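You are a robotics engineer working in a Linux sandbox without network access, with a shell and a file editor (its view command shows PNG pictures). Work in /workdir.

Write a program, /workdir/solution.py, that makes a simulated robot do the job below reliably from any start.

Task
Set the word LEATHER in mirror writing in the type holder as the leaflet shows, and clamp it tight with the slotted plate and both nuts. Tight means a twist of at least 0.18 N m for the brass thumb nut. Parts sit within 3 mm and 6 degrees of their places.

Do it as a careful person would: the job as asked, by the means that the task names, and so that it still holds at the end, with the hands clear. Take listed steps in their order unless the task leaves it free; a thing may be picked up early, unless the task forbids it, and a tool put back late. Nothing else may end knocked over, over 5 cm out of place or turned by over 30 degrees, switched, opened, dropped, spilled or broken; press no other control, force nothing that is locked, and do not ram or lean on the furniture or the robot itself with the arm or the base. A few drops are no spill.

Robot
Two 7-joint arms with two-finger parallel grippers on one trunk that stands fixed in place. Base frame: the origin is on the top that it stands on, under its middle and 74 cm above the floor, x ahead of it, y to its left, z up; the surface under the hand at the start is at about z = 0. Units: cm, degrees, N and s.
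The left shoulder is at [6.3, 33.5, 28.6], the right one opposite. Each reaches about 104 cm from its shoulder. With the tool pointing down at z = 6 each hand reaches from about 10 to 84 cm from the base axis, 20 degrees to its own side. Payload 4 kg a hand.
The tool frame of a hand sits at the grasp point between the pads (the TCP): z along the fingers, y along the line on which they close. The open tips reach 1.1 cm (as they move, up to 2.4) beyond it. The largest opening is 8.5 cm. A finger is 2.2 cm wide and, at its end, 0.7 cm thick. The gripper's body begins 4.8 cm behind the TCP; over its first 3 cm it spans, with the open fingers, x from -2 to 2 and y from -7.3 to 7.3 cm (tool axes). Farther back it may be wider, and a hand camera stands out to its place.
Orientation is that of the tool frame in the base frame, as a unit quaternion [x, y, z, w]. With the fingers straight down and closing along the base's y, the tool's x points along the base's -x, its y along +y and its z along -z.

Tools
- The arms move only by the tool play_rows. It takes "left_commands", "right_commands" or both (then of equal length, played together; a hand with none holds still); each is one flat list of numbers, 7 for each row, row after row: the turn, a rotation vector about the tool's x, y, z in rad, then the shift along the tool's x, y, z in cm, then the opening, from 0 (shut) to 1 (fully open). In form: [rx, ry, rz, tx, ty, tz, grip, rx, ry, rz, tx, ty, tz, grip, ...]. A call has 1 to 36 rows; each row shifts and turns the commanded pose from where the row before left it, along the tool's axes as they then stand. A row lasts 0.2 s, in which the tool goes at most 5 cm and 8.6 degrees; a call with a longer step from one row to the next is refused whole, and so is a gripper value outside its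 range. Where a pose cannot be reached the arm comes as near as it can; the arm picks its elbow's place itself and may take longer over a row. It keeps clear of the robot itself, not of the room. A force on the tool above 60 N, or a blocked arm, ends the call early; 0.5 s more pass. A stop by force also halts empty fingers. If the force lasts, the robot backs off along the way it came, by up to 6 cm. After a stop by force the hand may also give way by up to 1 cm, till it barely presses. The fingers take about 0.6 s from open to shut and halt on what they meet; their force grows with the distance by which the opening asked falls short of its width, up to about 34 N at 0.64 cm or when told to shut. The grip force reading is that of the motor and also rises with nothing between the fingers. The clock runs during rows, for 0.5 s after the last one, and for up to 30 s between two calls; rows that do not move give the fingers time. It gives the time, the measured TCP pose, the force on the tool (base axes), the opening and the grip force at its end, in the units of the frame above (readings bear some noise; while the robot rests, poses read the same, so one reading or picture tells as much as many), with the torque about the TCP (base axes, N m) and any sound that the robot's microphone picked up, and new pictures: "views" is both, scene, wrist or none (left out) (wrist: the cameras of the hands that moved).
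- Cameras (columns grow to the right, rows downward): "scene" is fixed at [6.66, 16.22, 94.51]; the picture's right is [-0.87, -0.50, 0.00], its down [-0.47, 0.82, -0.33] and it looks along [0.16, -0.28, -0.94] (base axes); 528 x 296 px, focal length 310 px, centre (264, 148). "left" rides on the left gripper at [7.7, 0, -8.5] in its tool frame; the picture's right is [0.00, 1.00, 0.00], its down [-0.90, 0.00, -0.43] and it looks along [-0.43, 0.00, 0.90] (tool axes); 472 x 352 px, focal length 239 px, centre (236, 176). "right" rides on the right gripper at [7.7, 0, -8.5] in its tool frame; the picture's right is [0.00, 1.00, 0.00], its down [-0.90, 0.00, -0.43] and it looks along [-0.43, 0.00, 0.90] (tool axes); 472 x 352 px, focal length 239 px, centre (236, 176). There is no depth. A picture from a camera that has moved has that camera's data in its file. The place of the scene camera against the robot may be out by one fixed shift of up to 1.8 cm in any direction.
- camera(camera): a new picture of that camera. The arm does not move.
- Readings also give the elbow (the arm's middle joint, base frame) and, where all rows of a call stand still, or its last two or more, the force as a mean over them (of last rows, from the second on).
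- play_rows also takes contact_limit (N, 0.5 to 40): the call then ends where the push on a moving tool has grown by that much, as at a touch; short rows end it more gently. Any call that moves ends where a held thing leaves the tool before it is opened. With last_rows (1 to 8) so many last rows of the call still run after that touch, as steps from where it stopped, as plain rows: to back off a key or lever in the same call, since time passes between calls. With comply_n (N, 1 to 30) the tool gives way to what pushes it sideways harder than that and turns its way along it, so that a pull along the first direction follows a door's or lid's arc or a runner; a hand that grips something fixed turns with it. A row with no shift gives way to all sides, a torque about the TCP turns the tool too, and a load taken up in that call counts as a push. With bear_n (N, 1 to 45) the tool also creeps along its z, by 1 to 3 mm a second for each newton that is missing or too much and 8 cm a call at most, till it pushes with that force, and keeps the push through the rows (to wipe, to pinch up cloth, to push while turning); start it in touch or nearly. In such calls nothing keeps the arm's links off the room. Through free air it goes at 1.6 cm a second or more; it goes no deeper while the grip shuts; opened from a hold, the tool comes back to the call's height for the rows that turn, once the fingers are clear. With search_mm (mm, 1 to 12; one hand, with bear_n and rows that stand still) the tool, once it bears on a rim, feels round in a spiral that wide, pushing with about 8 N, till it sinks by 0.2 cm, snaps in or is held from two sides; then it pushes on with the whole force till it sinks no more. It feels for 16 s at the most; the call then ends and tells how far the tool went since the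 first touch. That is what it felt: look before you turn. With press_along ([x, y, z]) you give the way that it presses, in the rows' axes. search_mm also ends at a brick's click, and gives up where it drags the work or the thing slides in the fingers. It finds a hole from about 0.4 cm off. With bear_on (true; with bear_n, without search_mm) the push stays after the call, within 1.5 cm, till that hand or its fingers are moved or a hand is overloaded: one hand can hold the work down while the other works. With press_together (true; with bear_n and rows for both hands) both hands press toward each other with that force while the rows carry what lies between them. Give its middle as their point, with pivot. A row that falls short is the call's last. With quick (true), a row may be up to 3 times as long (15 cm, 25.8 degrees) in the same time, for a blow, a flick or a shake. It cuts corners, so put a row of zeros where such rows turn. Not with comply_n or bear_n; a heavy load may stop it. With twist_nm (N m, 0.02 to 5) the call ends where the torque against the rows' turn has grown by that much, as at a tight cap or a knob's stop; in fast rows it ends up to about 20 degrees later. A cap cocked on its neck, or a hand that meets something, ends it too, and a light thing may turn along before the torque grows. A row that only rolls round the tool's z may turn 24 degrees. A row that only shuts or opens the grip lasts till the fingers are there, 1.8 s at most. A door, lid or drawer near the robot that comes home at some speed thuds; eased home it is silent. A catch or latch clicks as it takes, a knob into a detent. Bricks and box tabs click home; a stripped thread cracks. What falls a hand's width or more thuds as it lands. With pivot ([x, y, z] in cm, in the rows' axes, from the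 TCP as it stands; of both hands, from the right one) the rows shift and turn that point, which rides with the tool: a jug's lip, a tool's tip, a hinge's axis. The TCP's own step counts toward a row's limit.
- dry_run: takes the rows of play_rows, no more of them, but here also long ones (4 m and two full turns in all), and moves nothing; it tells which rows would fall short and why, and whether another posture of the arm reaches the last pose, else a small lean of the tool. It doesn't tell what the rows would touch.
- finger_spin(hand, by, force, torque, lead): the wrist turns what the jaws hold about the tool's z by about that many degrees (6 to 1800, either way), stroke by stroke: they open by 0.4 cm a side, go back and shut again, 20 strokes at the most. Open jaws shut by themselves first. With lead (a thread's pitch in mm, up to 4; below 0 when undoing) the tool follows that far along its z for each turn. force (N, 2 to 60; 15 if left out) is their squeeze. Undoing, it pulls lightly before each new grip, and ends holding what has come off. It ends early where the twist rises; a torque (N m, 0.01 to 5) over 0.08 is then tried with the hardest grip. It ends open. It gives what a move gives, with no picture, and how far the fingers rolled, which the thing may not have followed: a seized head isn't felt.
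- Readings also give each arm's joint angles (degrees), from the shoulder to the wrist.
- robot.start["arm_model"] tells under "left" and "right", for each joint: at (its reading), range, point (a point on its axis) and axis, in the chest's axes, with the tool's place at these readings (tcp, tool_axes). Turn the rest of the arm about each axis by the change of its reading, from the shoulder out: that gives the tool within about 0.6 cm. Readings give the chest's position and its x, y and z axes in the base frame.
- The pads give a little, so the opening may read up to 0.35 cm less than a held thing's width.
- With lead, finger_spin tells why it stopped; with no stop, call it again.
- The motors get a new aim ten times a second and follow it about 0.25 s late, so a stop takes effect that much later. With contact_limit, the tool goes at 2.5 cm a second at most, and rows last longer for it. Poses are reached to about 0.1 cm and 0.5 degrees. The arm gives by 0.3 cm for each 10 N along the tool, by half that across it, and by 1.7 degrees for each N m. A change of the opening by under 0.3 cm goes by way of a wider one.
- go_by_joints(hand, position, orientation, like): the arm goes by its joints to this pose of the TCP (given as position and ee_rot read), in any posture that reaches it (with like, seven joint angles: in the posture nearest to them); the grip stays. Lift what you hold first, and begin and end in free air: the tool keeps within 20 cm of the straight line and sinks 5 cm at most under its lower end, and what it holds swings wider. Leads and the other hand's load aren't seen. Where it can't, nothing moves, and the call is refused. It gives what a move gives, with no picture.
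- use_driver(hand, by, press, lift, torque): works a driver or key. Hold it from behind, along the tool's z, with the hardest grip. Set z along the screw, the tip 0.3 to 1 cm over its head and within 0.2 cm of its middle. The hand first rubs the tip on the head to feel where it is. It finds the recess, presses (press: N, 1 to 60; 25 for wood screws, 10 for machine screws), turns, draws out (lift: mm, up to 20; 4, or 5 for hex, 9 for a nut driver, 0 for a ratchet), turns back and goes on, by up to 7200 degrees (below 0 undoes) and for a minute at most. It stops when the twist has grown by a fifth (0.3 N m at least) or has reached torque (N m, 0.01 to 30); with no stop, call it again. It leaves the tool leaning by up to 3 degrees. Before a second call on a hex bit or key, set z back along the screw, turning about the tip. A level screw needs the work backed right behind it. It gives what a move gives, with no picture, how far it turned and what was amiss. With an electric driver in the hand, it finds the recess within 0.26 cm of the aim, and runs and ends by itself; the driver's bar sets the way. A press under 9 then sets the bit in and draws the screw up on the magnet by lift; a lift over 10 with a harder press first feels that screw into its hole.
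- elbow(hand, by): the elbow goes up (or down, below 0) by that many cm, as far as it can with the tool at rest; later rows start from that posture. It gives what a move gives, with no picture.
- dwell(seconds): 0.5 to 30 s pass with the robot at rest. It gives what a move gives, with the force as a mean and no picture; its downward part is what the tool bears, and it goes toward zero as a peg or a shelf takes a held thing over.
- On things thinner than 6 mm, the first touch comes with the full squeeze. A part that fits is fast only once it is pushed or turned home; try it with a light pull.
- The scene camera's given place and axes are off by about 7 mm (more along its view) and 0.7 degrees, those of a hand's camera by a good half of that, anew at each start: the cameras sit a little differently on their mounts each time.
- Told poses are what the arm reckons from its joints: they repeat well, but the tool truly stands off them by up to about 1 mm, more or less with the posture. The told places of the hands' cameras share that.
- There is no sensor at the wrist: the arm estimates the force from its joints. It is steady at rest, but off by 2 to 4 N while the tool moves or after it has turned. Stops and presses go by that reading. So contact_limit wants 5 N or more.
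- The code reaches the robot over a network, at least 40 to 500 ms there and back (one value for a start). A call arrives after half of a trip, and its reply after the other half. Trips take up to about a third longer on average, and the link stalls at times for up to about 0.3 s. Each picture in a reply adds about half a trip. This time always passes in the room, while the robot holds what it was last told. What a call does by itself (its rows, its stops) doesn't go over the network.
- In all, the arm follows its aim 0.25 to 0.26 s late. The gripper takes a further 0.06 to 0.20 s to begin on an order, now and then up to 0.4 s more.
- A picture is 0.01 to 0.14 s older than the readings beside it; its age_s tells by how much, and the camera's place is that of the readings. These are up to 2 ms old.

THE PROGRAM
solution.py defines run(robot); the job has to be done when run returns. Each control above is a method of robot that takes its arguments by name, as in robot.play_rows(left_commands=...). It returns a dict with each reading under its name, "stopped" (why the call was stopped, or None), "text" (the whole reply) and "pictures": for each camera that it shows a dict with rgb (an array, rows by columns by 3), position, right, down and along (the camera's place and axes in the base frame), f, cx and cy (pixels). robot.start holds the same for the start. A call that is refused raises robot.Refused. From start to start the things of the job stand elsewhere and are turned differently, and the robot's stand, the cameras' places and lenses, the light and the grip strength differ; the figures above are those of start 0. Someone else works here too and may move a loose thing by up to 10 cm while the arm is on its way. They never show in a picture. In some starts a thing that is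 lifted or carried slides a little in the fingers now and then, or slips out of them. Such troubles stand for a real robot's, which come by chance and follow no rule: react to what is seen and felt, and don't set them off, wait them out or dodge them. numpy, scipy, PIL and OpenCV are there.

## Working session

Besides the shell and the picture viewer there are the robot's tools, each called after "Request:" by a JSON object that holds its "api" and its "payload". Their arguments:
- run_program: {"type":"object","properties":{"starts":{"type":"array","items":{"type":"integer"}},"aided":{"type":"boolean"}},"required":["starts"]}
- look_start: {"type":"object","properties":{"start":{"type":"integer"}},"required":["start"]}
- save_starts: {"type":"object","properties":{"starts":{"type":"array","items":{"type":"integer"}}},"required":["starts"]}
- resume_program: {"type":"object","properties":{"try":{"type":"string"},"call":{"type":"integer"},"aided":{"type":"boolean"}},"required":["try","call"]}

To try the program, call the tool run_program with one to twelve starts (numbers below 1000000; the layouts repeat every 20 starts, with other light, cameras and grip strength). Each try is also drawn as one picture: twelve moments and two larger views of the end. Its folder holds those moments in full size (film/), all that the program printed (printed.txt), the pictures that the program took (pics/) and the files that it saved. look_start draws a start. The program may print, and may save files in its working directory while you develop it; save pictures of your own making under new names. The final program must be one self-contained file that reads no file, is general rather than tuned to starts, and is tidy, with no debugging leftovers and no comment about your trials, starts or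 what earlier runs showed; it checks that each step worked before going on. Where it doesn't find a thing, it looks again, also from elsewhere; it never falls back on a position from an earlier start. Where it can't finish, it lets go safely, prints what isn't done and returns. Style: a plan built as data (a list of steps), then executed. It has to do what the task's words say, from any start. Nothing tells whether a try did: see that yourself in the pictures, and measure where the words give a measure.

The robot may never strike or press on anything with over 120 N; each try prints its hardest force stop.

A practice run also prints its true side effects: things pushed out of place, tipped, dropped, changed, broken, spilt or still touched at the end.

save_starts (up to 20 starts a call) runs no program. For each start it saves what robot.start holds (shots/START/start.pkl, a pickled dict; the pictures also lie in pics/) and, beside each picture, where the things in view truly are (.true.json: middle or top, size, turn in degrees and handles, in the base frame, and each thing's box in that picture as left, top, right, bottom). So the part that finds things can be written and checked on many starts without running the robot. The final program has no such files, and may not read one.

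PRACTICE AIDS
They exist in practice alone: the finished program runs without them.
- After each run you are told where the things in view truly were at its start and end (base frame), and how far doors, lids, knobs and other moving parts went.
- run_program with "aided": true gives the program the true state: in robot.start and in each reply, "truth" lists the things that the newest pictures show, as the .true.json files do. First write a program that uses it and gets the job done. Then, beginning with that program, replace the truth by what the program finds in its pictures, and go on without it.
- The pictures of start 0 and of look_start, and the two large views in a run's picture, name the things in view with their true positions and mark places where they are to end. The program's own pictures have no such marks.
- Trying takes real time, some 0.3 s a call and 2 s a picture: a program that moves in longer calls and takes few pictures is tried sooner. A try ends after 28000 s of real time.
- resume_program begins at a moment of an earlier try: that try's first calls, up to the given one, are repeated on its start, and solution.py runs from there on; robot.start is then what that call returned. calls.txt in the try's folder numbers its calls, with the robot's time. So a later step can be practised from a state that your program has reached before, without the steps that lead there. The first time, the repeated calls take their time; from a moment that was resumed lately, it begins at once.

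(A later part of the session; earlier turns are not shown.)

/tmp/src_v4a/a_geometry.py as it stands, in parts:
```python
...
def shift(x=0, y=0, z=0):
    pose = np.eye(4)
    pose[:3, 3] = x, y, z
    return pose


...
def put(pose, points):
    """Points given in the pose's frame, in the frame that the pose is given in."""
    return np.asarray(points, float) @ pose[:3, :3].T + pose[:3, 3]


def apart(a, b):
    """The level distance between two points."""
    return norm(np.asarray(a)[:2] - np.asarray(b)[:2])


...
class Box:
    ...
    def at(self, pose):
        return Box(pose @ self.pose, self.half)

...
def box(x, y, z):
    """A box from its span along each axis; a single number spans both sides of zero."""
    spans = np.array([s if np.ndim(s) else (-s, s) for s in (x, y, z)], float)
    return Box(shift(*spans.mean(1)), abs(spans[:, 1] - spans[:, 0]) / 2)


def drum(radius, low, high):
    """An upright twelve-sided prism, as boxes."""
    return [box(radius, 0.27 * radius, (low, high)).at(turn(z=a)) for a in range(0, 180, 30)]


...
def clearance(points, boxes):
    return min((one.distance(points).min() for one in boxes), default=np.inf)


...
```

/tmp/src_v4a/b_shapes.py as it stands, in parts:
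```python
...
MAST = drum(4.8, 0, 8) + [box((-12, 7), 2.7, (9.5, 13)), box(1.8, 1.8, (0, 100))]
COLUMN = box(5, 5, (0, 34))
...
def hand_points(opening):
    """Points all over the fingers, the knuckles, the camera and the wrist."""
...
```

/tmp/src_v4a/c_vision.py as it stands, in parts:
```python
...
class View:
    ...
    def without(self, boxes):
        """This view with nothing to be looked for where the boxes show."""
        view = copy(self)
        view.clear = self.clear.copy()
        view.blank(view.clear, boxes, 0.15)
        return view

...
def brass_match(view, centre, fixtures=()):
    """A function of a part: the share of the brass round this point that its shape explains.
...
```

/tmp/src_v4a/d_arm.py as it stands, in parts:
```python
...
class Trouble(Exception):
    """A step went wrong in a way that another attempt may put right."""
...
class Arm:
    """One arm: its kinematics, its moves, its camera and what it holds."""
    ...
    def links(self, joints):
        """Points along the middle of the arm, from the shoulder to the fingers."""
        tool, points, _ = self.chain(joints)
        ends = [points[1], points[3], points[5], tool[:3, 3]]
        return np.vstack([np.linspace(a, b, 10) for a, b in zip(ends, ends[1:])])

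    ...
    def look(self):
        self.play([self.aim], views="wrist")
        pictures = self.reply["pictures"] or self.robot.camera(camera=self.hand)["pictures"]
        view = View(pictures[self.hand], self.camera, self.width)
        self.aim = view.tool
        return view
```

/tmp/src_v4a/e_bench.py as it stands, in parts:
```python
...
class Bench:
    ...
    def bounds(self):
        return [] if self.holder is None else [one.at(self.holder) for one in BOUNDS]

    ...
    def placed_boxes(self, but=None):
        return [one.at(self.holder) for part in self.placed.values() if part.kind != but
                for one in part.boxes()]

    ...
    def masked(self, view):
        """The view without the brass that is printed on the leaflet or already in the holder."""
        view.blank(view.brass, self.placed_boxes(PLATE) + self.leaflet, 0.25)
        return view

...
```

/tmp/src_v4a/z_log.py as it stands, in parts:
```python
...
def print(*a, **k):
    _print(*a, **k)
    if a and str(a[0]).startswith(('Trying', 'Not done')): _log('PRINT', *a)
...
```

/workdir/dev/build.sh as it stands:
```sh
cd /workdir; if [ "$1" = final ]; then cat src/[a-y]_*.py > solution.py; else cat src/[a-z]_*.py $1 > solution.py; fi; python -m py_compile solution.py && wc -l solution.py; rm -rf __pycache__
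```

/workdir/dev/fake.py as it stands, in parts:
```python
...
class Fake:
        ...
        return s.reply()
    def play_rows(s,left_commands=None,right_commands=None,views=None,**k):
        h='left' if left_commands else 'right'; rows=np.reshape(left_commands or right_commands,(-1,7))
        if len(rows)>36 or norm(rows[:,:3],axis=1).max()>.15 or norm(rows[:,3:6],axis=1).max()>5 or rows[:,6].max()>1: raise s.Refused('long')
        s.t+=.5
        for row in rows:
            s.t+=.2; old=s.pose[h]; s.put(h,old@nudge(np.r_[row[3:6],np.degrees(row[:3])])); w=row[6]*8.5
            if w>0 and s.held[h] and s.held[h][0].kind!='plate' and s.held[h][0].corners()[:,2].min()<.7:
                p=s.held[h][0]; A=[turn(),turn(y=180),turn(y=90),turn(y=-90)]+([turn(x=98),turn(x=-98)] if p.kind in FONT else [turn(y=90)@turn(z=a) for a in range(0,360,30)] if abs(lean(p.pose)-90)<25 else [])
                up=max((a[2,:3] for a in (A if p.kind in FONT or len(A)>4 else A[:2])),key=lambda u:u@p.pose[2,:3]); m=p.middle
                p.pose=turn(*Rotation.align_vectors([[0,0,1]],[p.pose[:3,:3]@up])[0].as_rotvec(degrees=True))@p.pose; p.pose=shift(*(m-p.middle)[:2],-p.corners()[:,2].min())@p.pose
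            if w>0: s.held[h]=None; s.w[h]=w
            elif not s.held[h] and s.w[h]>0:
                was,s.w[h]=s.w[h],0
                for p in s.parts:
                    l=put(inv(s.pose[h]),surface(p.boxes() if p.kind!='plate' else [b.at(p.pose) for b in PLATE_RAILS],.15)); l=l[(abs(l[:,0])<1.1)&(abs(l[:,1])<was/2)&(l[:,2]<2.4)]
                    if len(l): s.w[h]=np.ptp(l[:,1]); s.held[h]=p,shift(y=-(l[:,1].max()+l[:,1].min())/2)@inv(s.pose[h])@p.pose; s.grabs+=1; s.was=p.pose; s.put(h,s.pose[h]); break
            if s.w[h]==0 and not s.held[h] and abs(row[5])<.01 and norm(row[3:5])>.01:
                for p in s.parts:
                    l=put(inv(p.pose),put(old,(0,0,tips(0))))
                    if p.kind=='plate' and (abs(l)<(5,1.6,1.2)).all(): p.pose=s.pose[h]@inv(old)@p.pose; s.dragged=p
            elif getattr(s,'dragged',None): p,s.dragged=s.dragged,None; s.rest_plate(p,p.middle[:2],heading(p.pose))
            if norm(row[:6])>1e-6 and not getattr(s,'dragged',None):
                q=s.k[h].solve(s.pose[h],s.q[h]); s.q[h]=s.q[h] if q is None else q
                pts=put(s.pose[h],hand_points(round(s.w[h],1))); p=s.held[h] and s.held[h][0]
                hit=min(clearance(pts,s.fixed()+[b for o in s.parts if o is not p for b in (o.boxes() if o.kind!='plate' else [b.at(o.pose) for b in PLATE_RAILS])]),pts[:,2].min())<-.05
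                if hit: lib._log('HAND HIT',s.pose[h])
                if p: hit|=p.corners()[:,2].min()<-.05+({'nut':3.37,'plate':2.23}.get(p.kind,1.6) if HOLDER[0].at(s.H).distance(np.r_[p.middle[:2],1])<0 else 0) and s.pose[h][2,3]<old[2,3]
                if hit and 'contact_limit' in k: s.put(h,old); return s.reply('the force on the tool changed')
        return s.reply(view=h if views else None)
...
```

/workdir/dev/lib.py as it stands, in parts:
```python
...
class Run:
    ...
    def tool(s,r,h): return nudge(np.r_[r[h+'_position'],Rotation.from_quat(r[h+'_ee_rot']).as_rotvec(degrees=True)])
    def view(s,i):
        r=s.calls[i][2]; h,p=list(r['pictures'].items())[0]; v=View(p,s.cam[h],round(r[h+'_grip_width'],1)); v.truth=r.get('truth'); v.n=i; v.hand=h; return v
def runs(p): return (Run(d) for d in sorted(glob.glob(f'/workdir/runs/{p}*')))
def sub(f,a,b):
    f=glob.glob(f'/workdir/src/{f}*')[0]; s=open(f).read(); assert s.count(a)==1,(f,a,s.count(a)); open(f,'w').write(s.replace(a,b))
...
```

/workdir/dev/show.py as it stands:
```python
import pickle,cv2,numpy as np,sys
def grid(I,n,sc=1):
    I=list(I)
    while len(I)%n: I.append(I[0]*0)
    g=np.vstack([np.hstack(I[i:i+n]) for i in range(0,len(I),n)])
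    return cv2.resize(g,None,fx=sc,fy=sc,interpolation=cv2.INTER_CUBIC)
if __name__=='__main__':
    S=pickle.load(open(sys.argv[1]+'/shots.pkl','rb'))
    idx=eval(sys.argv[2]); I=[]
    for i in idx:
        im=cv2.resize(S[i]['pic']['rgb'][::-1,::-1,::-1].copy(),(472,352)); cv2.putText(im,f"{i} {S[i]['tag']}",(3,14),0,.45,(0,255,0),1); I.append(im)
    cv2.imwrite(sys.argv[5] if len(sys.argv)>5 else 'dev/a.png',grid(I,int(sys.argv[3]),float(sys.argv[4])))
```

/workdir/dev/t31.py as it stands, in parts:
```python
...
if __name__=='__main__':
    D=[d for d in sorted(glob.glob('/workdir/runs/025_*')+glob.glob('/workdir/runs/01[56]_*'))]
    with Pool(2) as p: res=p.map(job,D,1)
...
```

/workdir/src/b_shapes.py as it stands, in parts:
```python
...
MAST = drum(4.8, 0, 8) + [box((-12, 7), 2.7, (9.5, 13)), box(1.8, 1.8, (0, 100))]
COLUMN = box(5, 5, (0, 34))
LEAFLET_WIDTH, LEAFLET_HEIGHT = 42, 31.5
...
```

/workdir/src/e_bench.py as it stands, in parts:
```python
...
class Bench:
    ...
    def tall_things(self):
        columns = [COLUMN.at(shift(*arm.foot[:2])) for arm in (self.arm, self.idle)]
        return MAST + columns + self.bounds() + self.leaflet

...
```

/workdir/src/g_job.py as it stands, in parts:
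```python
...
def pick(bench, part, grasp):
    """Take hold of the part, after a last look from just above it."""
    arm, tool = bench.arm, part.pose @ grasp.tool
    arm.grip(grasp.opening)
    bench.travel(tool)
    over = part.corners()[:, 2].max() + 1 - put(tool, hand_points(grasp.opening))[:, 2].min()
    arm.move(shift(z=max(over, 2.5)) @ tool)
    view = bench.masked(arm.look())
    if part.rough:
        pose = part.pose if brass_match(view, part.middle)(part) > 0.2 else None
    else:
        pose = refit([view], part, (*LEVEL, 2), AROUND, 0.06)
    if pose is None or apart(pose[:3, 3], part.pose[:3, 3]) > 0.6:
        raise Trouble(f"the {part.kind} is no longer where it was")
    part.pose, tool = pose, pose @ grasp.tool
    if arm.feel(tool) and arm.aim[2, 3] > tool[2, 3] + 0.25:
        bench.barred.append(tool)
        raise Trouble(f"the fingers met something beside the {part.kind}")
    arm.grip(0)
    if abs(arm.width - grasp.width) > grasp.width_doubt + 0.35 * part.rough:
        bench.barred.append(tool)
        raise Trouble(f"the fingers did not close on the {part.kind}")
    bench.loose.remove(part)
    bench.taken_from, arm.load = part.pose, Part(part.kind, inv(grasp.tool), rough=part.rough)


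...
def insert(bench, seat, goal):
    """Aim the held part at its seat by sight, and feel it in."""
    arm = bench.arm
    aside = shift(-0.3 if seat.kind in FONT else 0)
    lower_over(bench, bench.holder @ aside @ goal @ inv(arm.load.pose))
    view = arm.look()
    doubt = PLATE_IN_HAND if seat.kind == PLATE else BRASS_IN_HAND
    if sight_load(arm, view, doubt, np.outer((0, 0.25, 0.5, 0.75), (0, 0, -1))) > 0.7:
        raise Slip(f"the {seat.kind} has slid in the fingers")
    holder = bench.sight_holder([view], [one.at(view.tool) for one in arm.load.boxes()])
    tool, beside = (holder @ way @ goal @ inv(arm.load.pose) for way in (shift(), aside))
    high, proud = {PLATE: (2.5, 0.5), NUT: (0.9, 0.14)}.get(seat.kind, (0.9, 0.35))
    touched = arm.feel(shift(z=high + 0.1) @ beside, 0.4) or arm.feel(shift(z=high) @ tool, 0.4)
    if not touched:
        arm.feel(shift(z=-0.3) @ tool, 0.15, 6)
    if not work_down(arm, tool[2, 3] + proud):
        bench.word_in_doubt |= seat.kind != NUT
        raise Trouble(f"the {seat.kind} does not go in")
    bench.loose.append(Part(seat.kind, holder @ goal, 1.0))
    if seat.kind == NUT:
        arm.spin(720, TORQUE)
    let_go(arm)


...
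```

```bash
cd /workdir/dev; sed -n '100,112p;140,200p' /tmp/fake26.txt | grep -v "settled\|route\|holder" | cut -c1-400; echo ....; sed -n '262,300p' /tmp/fake34.txt | grep -v "settled\|route\|holder" | cut -c1-300; tail -8 /tmp/fa.txt
```

```text
240 > pick  E<40.23 22.40 1.34 y-54.0 t98.1> Grasp(<-0.00 1.62 3.48 y90.0 t35.0v> w1.3 o2.9 c1.79)
252 > set_down  <37.01 27.50 0.00 y-54.0>
253  EVENT E<31.55 33.60 0.65 y72.2 t90.0>
253  go_by_joints {'hand': 'left'} [36.2, 28.1, 9.3] [0.0, 0.0, 0.0] 0 [the held thing left the tool]
254  TROUBLE set_down the E slipped out of the fingers (0.3s)
254 PRINT Trying to set the T type: the E slipped out of the fingers
267 stock [plate<21.86 16.69 1.31 y8.0 t0.1> V<33.81 -4.89 0.54 y-90.0> M<39.27 1.74 0.48 y-90.2> H<29.94 5.49 -0.16 y74.0> nut<36.39 -16.49 0.03 y-0.0> R<37.02 -26.49 -0.13 y103.0> nut<20.69 -21.26 0.08 y-0.0> T<24.47 28.11 -0.39 y166.9> L<32.29 35.33 -0.03 y164.3> ?<31.46 33.73 0.00 y0.0>]
283  calibrated right <25.00 -0.50 0.00 y-89.8> [-0.0, -0.1, 0.3] [0.1, 0.1, 0.0]
287 examine  T<24.47 28.11 -0.39 y166.9> -> T<24.81 28.00 0.00 y167.1> (1.7s)
287 plan_move  T<24.81 28.00 0.00 y167.1> Seat(T 0.20) -> [right Grasp(<-0.55 0.00 3.57 y0.0v> w1.8 o3.4 c0.93) <0.20 0.00 1.60 y0.0> True] (0.1s)
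287 > pick  T<24.81 28.00 0.00 y167.1> Grasp(<-0.55 0.00 3.57 y0.0v> w1.8 o3.4 c0.93)
348  load V347 H<-0.45 0.01 3.59 y0.0v> at <25.00 1.15 5.59 y90.2> moved 0.02
350  play_rows {'contact_limit': 6} [25.0, 1.2, 5.1] [0.0, 0.0, 0.0] 1.81 [the force on the tool changed]
359 examine  H<25.00 0.83 1.60 y90.2> -> H<25.00 0.82 1.60 y90.1> (0.3s)
359 in_seat  Seat(H -1.31) [V356 V358] -> H<-1.30 0.00 1.60 y-0.1> (0.1s)
359 STEP set the E type t 663
376 examine  ?<31.46 33.73 0.00 y0.0> -> L<31.56 35.34 0.00 y164.1> (6.5s)
380 examine  ?<32.83 34.22 0.00 y0.0> -> None (1.7s)
384 examine  M<39.23 1.70 0.53 y-89.9> -> M<39.21 1.71 0.55 y-90.0> (0.5s)
388 examine  V<33.81 -4.89 0.54 y-90.0> -> V<33.81 -4.89 0.55 y-90.4> (0.5s)
392 examine  nut<36.39 -16.49 0.03 y-0.0> -> nut<36.40 -16.50 0.00 y-0.0> (0.3s)
396 examine  nut<20.69 -21.26 0.08 y-0.0> -> nut<20.70 -21.30 0.00 y-0.0> (0.3s)
400 examine  R<37.02 -26.49 -0.13 y103.0> -> R<37.00 -26.49 0.00 y103.0> (0.5s)
412 stock [plate<21.86 16.69 1.31 y8.0 t0.1> L<31.88 35.34 -0.00 y164.1> M<39.21 1.71 0.55 y-90.0> V<33.81 -4.89 0.55 y-90.4> nut<36.40 -16.50 0.00 y-0.0> nut<20.70 -21.30 0.00 y-0.0> R<37.00 -26.49 0.00 y103.0> ?<32.62 33.60 0.00 y0.0>]
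417 examine  ?<32.62 33.60 0.00 y0.0> -> None (1.5s)
423 stock [plate<21.86 16.69 1.31 y8.0 t0.1> L<31.73 35.25 0.00 y163.3> M<39.21 1.71 0.55 y-90.0> V<33.81 -4.89 0.55 y-90.4> nut<36.40 -16.50 0.00 y-0.0> nut<20.70 -21.30 0.00 y-0.0> R<37.00 -26.49 0.00 y103.0>]
427 PRINT Trying to set the E type: no E is to be seen
432 examine  ?<37.00 -26.49 0.00 y103.0> -> R<37.00 -26.50 0.00 y103.3> (0.5s)
440 examine  ?<20.70 -21.30 0.00 y-0.0> -> nut<20.70 -21.30 0.00 y-0.0> (0.6s)
444 examine  ?<33.81 -4.89 0.55 y-90.4> -> V<33.78 -4.90 0.54 y-90.0> (0.6s)
454  fit_fallen [V445 V447 V449 V451 V453] [31.9, 34.8, 0.7] [E R plate nut nut]  -> E<31.57 33.62 0.67 y12.9 t89.3> (0.7s)
454 examine  ?<31.73 35.25 0.00 y163.3> -> E<31.57 33.62 0.67 y12.9 t89.3> (5.1s)
454 plan_move  E<31.57 33.62 0.67 y12.9 t89.3> Seat(E -2.77) -> [left Grasp(<-2.16 -1.04 1.40 y125.0 t90.0> w2.8 o4.4 c1.70) <48.41 22.37 0.65 y-148.0 t90.0> False] (1.7s)
454 > pick  E<31.57 33.62 0.67 y12.9 t89.3> Grasp(<-2.16 -1.04 1.40 y125.0 t90.0> w2.8 o4.4 c1.70)
463 > set_down  <48.41 22.37 0.65 y-148.0 t90.0>
464  EVENT E<18.72 27.49 2.70 y-4.2v>
464  go_by_joints {'hand': 'left'} [25.1, 23.5, 9.3] [0.0, 0.0, 0.0] 0 [the held thing left the tool]
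465  TROUBLE set_down the E slipped out of the fingers (0.2s)
465 PRINT Trying to set the E type: the E slipped out of the fingers
473 stock [R<37.00 -26.50 0.00 y103.3> nut<36.41 -16.51 0.06 y-0.0> nut<20.70 -21.30 0.00 y-0.0> V<33.78 -4.90 0.54 y-90.0> M<39.19 1.70 0.57 y-90.1> ?<19.14 27.95 0.00 y0.0> plate<21.92 16.69 1.32 y7.9>]
492 examine  ?<19.14 27.95 0.00 y0.0> -> L<18.31 28.24 0.00 y177.2> (2.6s)
498 examine  ?<18.32 26.24 0.00 y0.0> -> None (0.8s)
502 examine  M<39.19 1.70 0.57 y-90.1> -> M<39.21 1.69 0.56 y-89.9> (0.5s)
506 examine  nut<36.41 -16.51 0.06 y-0.0> -> nut<36.42 -16.50 0.00 y-0.0> (0.3s)
518 stock [R<37.00 -26.50 0.00 y103.3> nut<20.70 -21.30 0.00 y-0.0> V<33.78 -4.90 0.54 y-90.0> plate<21.92 16.69 1.32 y7.9> L<18.34 27.76 -0.00 y176.6> M<39.21 1.69 0.56 y-89.9> nut<36.42 -16.50 0.00 y-0.0>]
525 stock [R<37.00 -26.50 0.00 y103.3> nut<20.70 -21.30 0.00 y-0.0> V<33.78 -4.90 0.54 y-90.0> plate<21.92 16.69 1.32 y7.9> L<18.34 27.76 -0.00 y176.6> M<39.21 1.69 0.56 y-89.9> nut<36.42 -16.50 0.00 y-0.0>]
529 PRINT Trying to set the E type: no E is to be seen
534 examine  ?<39.21 1.69 0.56 y-89.9> -> M<39.17 1.70 0.53 y-89.9> (0.5s)
538 examine  ?<37.00 -26.50 0.00 y103.3> -> R<36.99 -26.49 0.00 y103.0> (0.4s)
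542 examine  ?<20.70 -21.30 0.00 y-0.0> -> nut<20.70 -21.30 0.00 y-0.0> (0.3s)
....
600  EVENT nut<24.73 -4.37 1.25 y42.4 t90.0>
600  go_by_joints {'hand': 'left'} [30.0, -4.1, 8.2] [0.0, 0.0, 0.0] 0 [the held thing left the tool]
601  TROUBLE insert the nut slipped out of the fingers (0.3s)
601 PRINT Trying to start the right nut: the nut slipped out of the fingers
608 stock [V<38.82 0.08 0.56 y-89.6> M<44.22 6.68 0.55 y-90.0> nut<40.03 -11.74 0.06 y-0.0> L<24.92 -3.89 -0.11 y-144.3>]
612 examine  nut<40.03 -11.74 0.06 y-0.0> -> nut<40.00 -11.69 0.00 y-0.0> (0.3s)
612 plan_move  nut<40.00 -11.69 0.00 y-0.0> Seat(nut 8.60) -> [left Grasp(<0.00 0.00 2.74 y0.0v> w2.5 o4.1 c1.65) <8.60 0.00 3.37 y30.0> True] (0.3s)
612 > pick  nut<40.00 -11.69 0.00 y-0.0> Grasp(<0.00 0.00 2.74 y0.0v> w2.5 o4.1 c1.65)
619 load V618 nut<0.00 0.00 2.74 y0.0v> at <39.96 -11.70 0.00 y-0.0> moved 0.00
620 > insert  Seat(nut 8.60) <8.60 0.00 3.37 y30.0>
625  load V624 nut<0.00 0.00 2.73 y0.0v> at <30.00 -4.09 5.49 y-60.0> moved 0.01
627  play_rows {'contact_limit': 6} [30.0, -4.1, 6.1] [0.0, 0.0, 0.0] 2.56 [the force on the tool changed]
628  finger_spin {'hand': 'left', 'by': 720, 'force': 15, 'torque': 0.26, 'lead': 1} [30.0, -4.1, 6.1] [0.0, 0.0, 0.0] 3.70 [None]
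636 examine  nut<29.99 -4.09 3.37 y-60.0> -> nut<30.00 -4.12 3.23 y-60.0> (0.3s)
636 in_seat  Seat(nut 8.60) [V633 V635] -> nut<8.62 0.01 3.22 y-0.0> (0.1s)
636 STEP start the left nut t 1153
648 stock [V<38.82 0.08 0.56 y-89.6> M<44.22 6.68 0.55 y-90.0> L<24.92 -3.89 -0.11 y-144.3>]
655 stock [V<38.82 0.08 0.56 y-89.6> M<44.22 6.68 0.55 y-90.0> L<24.92 -3.89 -0.11 y-144.3>]
659 PRINT Trying to start the left nut: no nut is to be seen
664 examine  ?<38.82 0.08 0.56 y-89.6> -> V<38.80 0.10 0.55 y-89.9> (0.5s)
674  fit_fallen [V665 V667 V669 V671 V673] [25.2, -3.9, 1.6] [nut]  -> nut<24.74 -4.39 1.25 y43.5 t90.0> (0.5s)
674 examine  ?<24.92 -3.89 -0.11 y-144.3> -> nut<24.74 -4.39 1.25 y43.5 t90.0> (1.5s)
674 plan_move  nut<24.74 -4.39 1.25 y43.5 t90.0> Seat(nut -8.60) -> [right Grasp(<-2.08 0.00 -0.25 y180.0 t90.0> w2.5 o4.1 c1.35) <17.46 -3.11 1.25 y-36.5 t90.0> False] (2.5s)
674 > pick  nut<24.74 -4.39 1.25 y43.5 t90.0> Grasp(<-2.08 0.00 -0.25 y180.0 t90.0> w2.5 o4.1 c1.35)
681 > set_down  <17.46 -3.11 1.25 y-36.5 t90.0>
684  play_rows {'contact_limit': 6} [17.3, -3.0, 3.3] [0.0, 0.0, 0.0] 2.50 [the force on the tool changed]
699  fit_fallen [V690 V692 V694 V696 V698] [18.0, -3.5, 1.4] [nut]  -> nut<17.48 -3.10 1.25 y43.5 t89.7> (0.5s)
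699 examine  nut<17.46 -3.11 1.25 y-36.5 t90.0> -> nut<17.48 -3.10 1.25 y43.5 t89.7> (1.7s)
699 plan_move  nut<17.48 -3.10 1.25 y43.5 t89.7> Seat(nut -8.60) -> [right Grasp(<-2.08 0.00 0.55 y180.0 t90.0> w2.5 o4.1 c0.80) <19.62 2.78 0.67 y-37.5 t45.0> False] (0.7s)
== 37
Trying to set the L type: the L slipped out of the fingers
Trying to set the L type: the L slipped out of the fingers
Trying to set the E type: the E slipped out of the fingers
Trying to set the H type: the H slipped out of the fingers
Trying to start the right nut: the nut slipped out of the fingers
LEATHER is set and clamped.
sim 1814 real 97 calls 895 pics 199 grabs 24 hits 1
```

```bash
cd /workdir/dev; grep -n -B6 -A10 "did not arrive (" ../runs/026_start257/log.txt | cut -c1-220; cat > t33.py <<'E'
from lib import *
r=Run('026_start257')
class R: start=r.start
A={h:Arm(R,h) for h in('left','right')}
for i,(n,k,rep) in enumerate(r.calls):
    if 'meet the other' in rep['text']:
      for j in range(i-2,i+2):
        rep=r.calls[j][2]
        print(j,r.calls[j][0],rep['left_position'],rep['left_joint angles'],rep['left_elbow'],rep['right_position'],rep['right_elbow'],[l[:250] for l in rep['text'].split('\n') if 'meet' in l])
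        a,b=A['left'].links(np.array(rep['left_joint angles'])),A['right'].links(np.array(rep['right_joint angles']))
        D=norm(a[:,None]-b,axis=2); print(D.min(),np.unravel_index(D.argmin(),D.shape),A['right'].points[:2])
E
python t33.py
```

```text
58-113 STEP set the A type t 219.10
59-117  settled  [V114 V116] A<20.50 -24.70 0.00 y-134.6> -> A<20.51 -24.70 0.00 y-134.7> (0.1s)
60-117  settled  [V114 V116] A<20.46 -24.64 -0.23 y-134.7> -> A<20.51 -24.70 0.00 y-134.7> (0.1s)
61-117 examine  A<20.50 -24.70 0.00 y-134.6> -> A<20.51 -24.70 0.00 y-134.7> (0.5s)
62-117 plan_move  A<20.51 -24.70 0.00 y-134.7> Seat(A 1.76) -> [left Grasp(<-0.40 0.00 3.57 y180.0v> w1.8 o3.4 c0.81) <1.76 0.00 1.60 y0.0> True] (0.2s)
63-117 > pick  A<20.51 -24.70 0.00 y-134.7> Grasp(<-0.40 0.00 3.57 y180.0v> w1.8 o3.4 c0.81)
64:119  TROUBLE pick the left arm did not arrive (0.3s)
65-119 PRINT Trying to set the A type: the left arm did not arrive
66-124  settled  [V121 V123] A<20.51 -24.70 0.00 y-134.7> -> A<20.50 -24.70 0.00 y-134.7> (0.1s)
67-124  settled  [V121 V123] A<20.47 -24.65 -0.17 y-134.7> -> A<20.50 -24.70 0.00 y-134.8> (0.1s)
68-124 examine  A<20.51 -24.70 0.00 y-134.7> -> A<20.50 -24.70 0.00 y-134.8> (0.4s)
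69-124 plan_move  A<20.50 -24.70 0.00 y-134.8> Seat(A 1.76) -> [left Grasp(<-0.40 0.00 3.57 y0.0v> w1.8 o3.4 c0.81) <1.76 0.00 1.60 y0.0> True] (0.2s)
70-124 > pick  A<20.50 -24.70 0.00 y-134.8> Grasp(<-0.40 0.00 3.57 y0.0v> w1.8 o3.4 c0.81)
71-127     truth a typ[20.5, -24.7, 1.4]-135.0/0
72-130    truth a typ[20.6, -24.7, 1.4]-135.0/0
73-131 load V130 A<0.38 -0.01 3.60 y0.0v> at <20.60 -24.81 -0.01 y-134.9> moved 0.04
74-132 > insert  Seat(A 1.76) <1.76 0.00 1.60 y0.0>
116 play_rows [15.51, -23.18, 11.15] [79.0, 45.4, -2.2, 75.3, 1.7, 59.2, 8.7] [12.19, 3.7, 58.11] [51.93, -29.99, 59.97] [0.89, -33.7, 70.41] []
14.103026290557391 (np.int64(24), np.int64(0)) [[  6.01 -32.98  15.74]
 [  5.49 -32.86  28.57]]
117 play_rows [15.52, -23.16, 11.14] [79.0, 45.4, -2.2, 75.3, 1.7, 59.2, 8.7] [12.19, 3.7, 58.11] [51.94, -29.98, 59.97] [0.99, -33.7, 70.41] []
14.103026290557391 (np.int64(24), np.int64(0)) [[  6.01 -32.98  15.74]
 [  5.49 -32.86  28.57]]
118 play_rows [15.49, -23.15, 13.13] [78.9, 44.0, -2.4, 74.2, 1.7, 61.7, 8.6] [12.09, 4.4, 58.89] [51.94, -29.98, 59.97] [0.99, -33.7, 70.41] ['left hand out of reach, approached as far as the arm can: row 2 (row 2: the arm would meet the other arm; short by 0.6 cm and 0.0 degrees)']
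14.215192065004343 (np.int64(25), np.int64(0)) [[  6.01 -32.98  15.74]
 [  5.49 -32.86  28.57]]
119 go_by_joints [25.53, -23.17, 11.1] [70.1, 48.6, -1.1, 68.7, 0.7, 62.7, 19.0] [17.21, 3.51, 56.41] [51.95, -29.98, 59.97] [0.99, -33.7, 70.41] []
22.11893846685041 (np.int64(24), np.int64(0)) [[  6.01 -32.98  15.74]
 [  5.49 -32.86  28.57]]
```

```bash
cd /workdir/dev; cat > t33.py <<'E'
from lib import *
import os
res=[]
for d in sorted(glob.glob('/workdir/runs/02[56]_*')+glob.glob('/workdir/runs/01[56]_*')):
    r=Run(d)
    class R: start=r.start
    A={h:Arm(R,h) for h in('left','right')}
    best=[]
    for i,(n,k,rep) in enumerate(r.calls):
        if isinstance(rep,str): continue
        h=k.get('hand') or ('left' if 'left_commands' in k else 'right'); o='left' if h=='right' else 'right'
        T=r.tool(rep,h)
        if apart(T[:3,3],A[o].foot)>25: continue
        P=put(T,hand_points(round(rep[h+'_grip_width'],1))); D=norm((P-A[o].foot)[:,:2],axis=1); D[P[:,2]>36]=99
        best.append((D.min().round(1),i,h,(P[D.argmin()]-A[o].foot*(1,1,0)).round(1).tolist(),'meet the other' in rep['text'],n,round(clearance(P,[COLUMN.at(shift(*A[o].foot[:2]))]),1)))
    for b in sorted(best)[:2]+[b for b in best if b[4]]:
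        if b[0]<11: print(r.name,*b)
E
python t33.py
```

```text
126 10.1 365 left [8.9, 4.8, 35.1] False go_by_joints 4.0
126 10.2 366 left [8.9, 4.9, 35.1] False play_rows 4.0
127 8.4 295 left [3.0, 7.8, 12.9] False go_by_joints 2.7
127 8.4 296 left [3.1, 7.8, 13.0] False play_rows 2.7
133 7.1 171 right [6.7, -2.2, 11.9] False go_by_joints 1.5
133 10.6 127 left [8.7, 6.1, 15.4] False go_by_joints 3.9
137 7.2 76 left [7.2, 0.4, 22.9] False go_by_joints 2.2
137 7.2 128 left [7.2, 0.3, 23.1] False go_by_joints 2.2
138 7.5 218 right [5.5, -5.1, 19.9] False go_by_joints 0.5
138 7.5 219 right [5.6, -5.1, 19.9] False play_rows 0.6
140 7.8 211 left [4.3, 6.5, 19.0] False go_by_joints 1.5
140 7.8 212 left [4.4, 6.5, 19.0] False play_rows 1.5
141 9.5 372 left [9.5, 0.8, 35.1] False go_by_joints 4.1
141 9.6 373 left [9.5, 0.8, 35.2] False play_rows 4.2
147 7.8 337 left [1.3, 7.7, 16.1] False go_by_joints 2.7
147 7.8 338 left [1.3, 7.7, 16.1] False play_rows 2.7
150 9.1 92 left [7.8, 4.7, 22.9] False go_by_joints 2.8
150 9.2 93 left [7.9, 4.6, 22.9] False play_rows 2.9
157 7.1 77 left [7.1, 0.3, 23.0] False go_by_joints 2.1
157 7.1 107 left [7.1, 0.3, 23.2] False go_by_joints 2.1
157 7.2 110 left [7.2, 0.3, 25.6] True play_rows 2.2
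158 7.5 217 right [5.6, -5.0, 15.4] False go_by_joints 0.6
158 7.6 218 right [5.6, -5.0, 15.4] False play_rows 0.6
159 9.0 39 right [6.7, -6.1, 19.8] False go_by_joints 2.0
159 9.0 205 right [6.3, -6.4, 15.7] False go_by_joints 1.9
242 10.1 159 left [9.2, 4.1, 19.9] False go_by_joints 4.2
246 9.8 317 right [8.9, -4.1, 25.3] False play_rows 3.9
246 9.8 318 right [8.9, -4.1, 25.3] False play_rows 3.9
247 8.3 281 left [3.0, 7.8, 16.0] False go_by_joints 2.7
247 8.4 282 left [3.0, 7.8, 16.1] False play_rows 2.7
252 10.7 48 right [6.1, -8.8, 20.6] False play_rows 3.8
252 10.7 49 right [6.1, -8.8, 20.6] False play_rows 3.8
253 7.0 135 right [6.6, -2.3, 11.9] False go_by_joints 1.4
257 7.1 563 right [1.3, -7.0, 20.2] False go_by_joints 1.9
257 7.1 564 right [1.3, -7.0, 20.2] False play_rows 1.9
257 7.3 113 left [7.3, 0.3, 21.4] True play_rows 2.3
258 7.5 199 right [5.5, -5.1, 19.9] False go_by_joints 0.6
258 7.5 200 right [5.6, -5.1, 19.9] False play_rows 0.6
259 9.1 39 right [6.5, -6.4, 19.8] False go_by_joints 2.1
259 9.1 40 right [6.5, -6.4, 19.9] False play_rows 2.1
267 8.4 330 left [3.0, 7.8, 13.0] False go_by_joints 2.7
267 8.4 331 left [3.0, 7.8, 13.1] False play_rows 2.7
257 7.2 115 left [7.2, 0.3, 19.2] False go_by_joints 2.2
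257 7.2 122 left [7.2, 0.3, 19.2] False go_by_joints 2.2
257 7.3 118 left [7.3, 0.3, 21.1] True play_rows 2.3
280 7.8 216 left [4.4, 6.5, 19.2] False go_by_joints 1.5
280 7.8 217 left [4.4, 6.4, 23.1] False play_rows 1.4
281 9.7 347 left [9.6, 1.3, 35.9] False go_by_joints 4.3
281 9.7 348 left [9.7, 1.3, 35.9] False play_rows 4.3
286 8.8 360 left [8.1, 3.6, 34.2] False play_rows 2.6
286 8.9 359 left [8.1, 3.6, 34.2] False go_by_joints 2.6
289 8.5 297 right [8.1, 2.5, 26.2] False go_by_joints 3.1
289 8.5 298 right [8.1, 2.5, 26.2] False play_rows 3.1
290 6.9 131 left [6.9, 1.0, 23.1] False go_by_joints 1.3
290 7.0 132 left [6.9, 1.0, 23.1] False play_rows 1.3
```

```bash
cd /workdir/dev; cat > t33.py <<'E'
from lib import *
sub('b_','COLUMN = box(5, 5, (0, 34))','SHOULDER = [box(5, 5, (0, 19))] + drum(8, 19, 35)')
sub('e_','''        columns = [COLUMN.at(shift(*arm.foot[:2])) for arm in (self.arm, self.idle)]
        return MAST + columns + self.bounds() + self.leaflet''','''        shoulders = [one.at(shift(*arm.foot[:2])) for arm in (self.arm, self.idle)
                     for one in SHOULDER]
        return MAST + shoulders + self.bounds() + self.leaflet''')
sub('g_','''    """Take hold of the part, after a last look from just above it."""
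    arm, tool = bench.arm, part.pose @ grasp.tool
''','''    """Take hold of the part, after a last look from just above. A grasp that fails is barred."""
    arm, tool = bench.arm, part.pose @ grasp.tool
    bench.barred.append(tool)
''')
sub('g_','''    view = bench.masked(arm.look())
    if part.rough:
        pose = part.pose if brass_match(view, part.middle)(part) > 0.2 else None
''','''    view = arm.look()
    if part.rough:
        match = brass_match(view.without(bench.placed_boxes() + bench.leaflet), part.middle)
        pose = part.pose if match(part) > 0.2 else None
''')
sub('g_','''        bench.barred.append(tool)
        raise Trouble(f"the fingers met''','''        raise Trouble(f"the fingers met''')
sub('g_','''        bench.barred.append(tool)
        raise Trouble(f"the fingers did not close on the {part.kind}")
''','''        raise Trouble(f"the fingers did not close on the {part.kind}")
    bench.barred.pop()
''')
E
python t33.py; grep -n COLUMN ../src/* *.py; awk 'length>100' ../src/[a-y]*.py; pkill -f fake.py; (python fake.py "range(0,10)" > /tmp/fa.txt 2>&1 &) ; python fake.py "range(10,20)" > /tmp/fb.txt 2>&1; sleep 5; cat /tmp/fa.txt /tmp/fb.txt
```

```text
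t33.py:2:sub('b_','COLUMN = box(5, 5, (0, 34))','SHOULDER = [box(5, 5, (0, 19))] + drum(8, 19, 35)')
t33.py:3:sub('e_','''        columns = [COLUMN.at(shift(*arm.foot[:2])) for arm in (self.arm, self.idle)]
== 0
LEATHER is set and clamped.
sim 1002 real 44 calls 423 pics 107 grabs 10 hits 1
== 1
LEATHER is set and clamped.
sim 1015 real 43 calls 443 pics 108 grabs 11 hits 1
== 2
LEATHER is set and clamped.
sim 1019 real 47 calls 448 pics 111 grabs 12 hits 0
== 3
LEATHER is set and clamped.
sim 937 real 43 calls 408 pics 103 grabs 11 hits 1
== 4
LEATHER is set and clamped.
sim 976 real 46 calls 426 pics 107 grabs 11 hits 1
== 5
LEATHER is set and clamped.
sim 976 real 43 calls 412 pics 105 grabs 10 hits 1
== 6
LEATHER is set and clamped.
sim 1032 real 45 calls 440 pics 106 grabs 11 hits 1
== 7
LEATHER is set and clamped.
sim 1057 real 49 calls 448 pics 112 grabs 11 hits 1
== 8
LEATHER is set and clamped.
sim 1008 real 39 calls 433 pics 106 grabs 11 hits 1
== 9
LEATHER is set and clamped.
sim 951 real 41 calls 418 pics 106 grabs 11 hits 1
== 10
LEATHER is set and clamped.
sim 1040 real 46 calls 431 pics 109 grabs 10 hits 1
== 11
LEATHER is set and clamped.
sim 961 real 43 calls 420 pics 106 grabs 11 hits 1
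== 12
Trying to set the H type: the fingers did not close on the H
LEATHER is set and clamped.
sim 1102 real 51 calls 506 pics 118 grabs 15 hits 0
== 13
LEATHER is set and clamped.
sim 989 real 44 calls 419 pics 105 grabs 10 hits 1
== 14
LEATHER is set and clamped.
sim 1019 real 48 calls 439 pics 108 grabs 11 hits 1
== 15
LEATHER is set and clamped.
sim 979 real 44 calls 417 pics 105 grabs 10 hits 1
== 16
LEATHER is set and clamped.
sim 1020 real 43 calls 423 pics 105 grabs 10 hits 1
== 17
LEATHER is set and clamped.
sim 1172 real 52 calls 503 pics 118 grabs 13 hits 1
== 18
LEATHER is set and clamped.
sim 1194 real 56 calls 506 pics 117 grabs 14 hits 1
== 19
LEATHER is set and clamped.
sim 1006 real 42 calls 448 pics 112 grabs 11 hits 1
```

```bash
cd /workdir/dev; sh build.sh final; cp ../solution.py /tmp/final_v4a.py; rm -rf /tmp/src_v4a; cp -r ../src /tmp/src_v4a; nohup python fake.py "[24,38,39]+list(range(40,54))" "[('drop',1),('drop',4),('drop',8),('drop',12),('drop','nut')]" > /tmp/fa.txt 2>&1 &
nohup python fake.py "range(60,80)" "[('drop',3),('drop',6),('drop','plate'),('move',1)]" > /tmp/fb.txt 2>&1 &
```

```text
1986 solution.py
```

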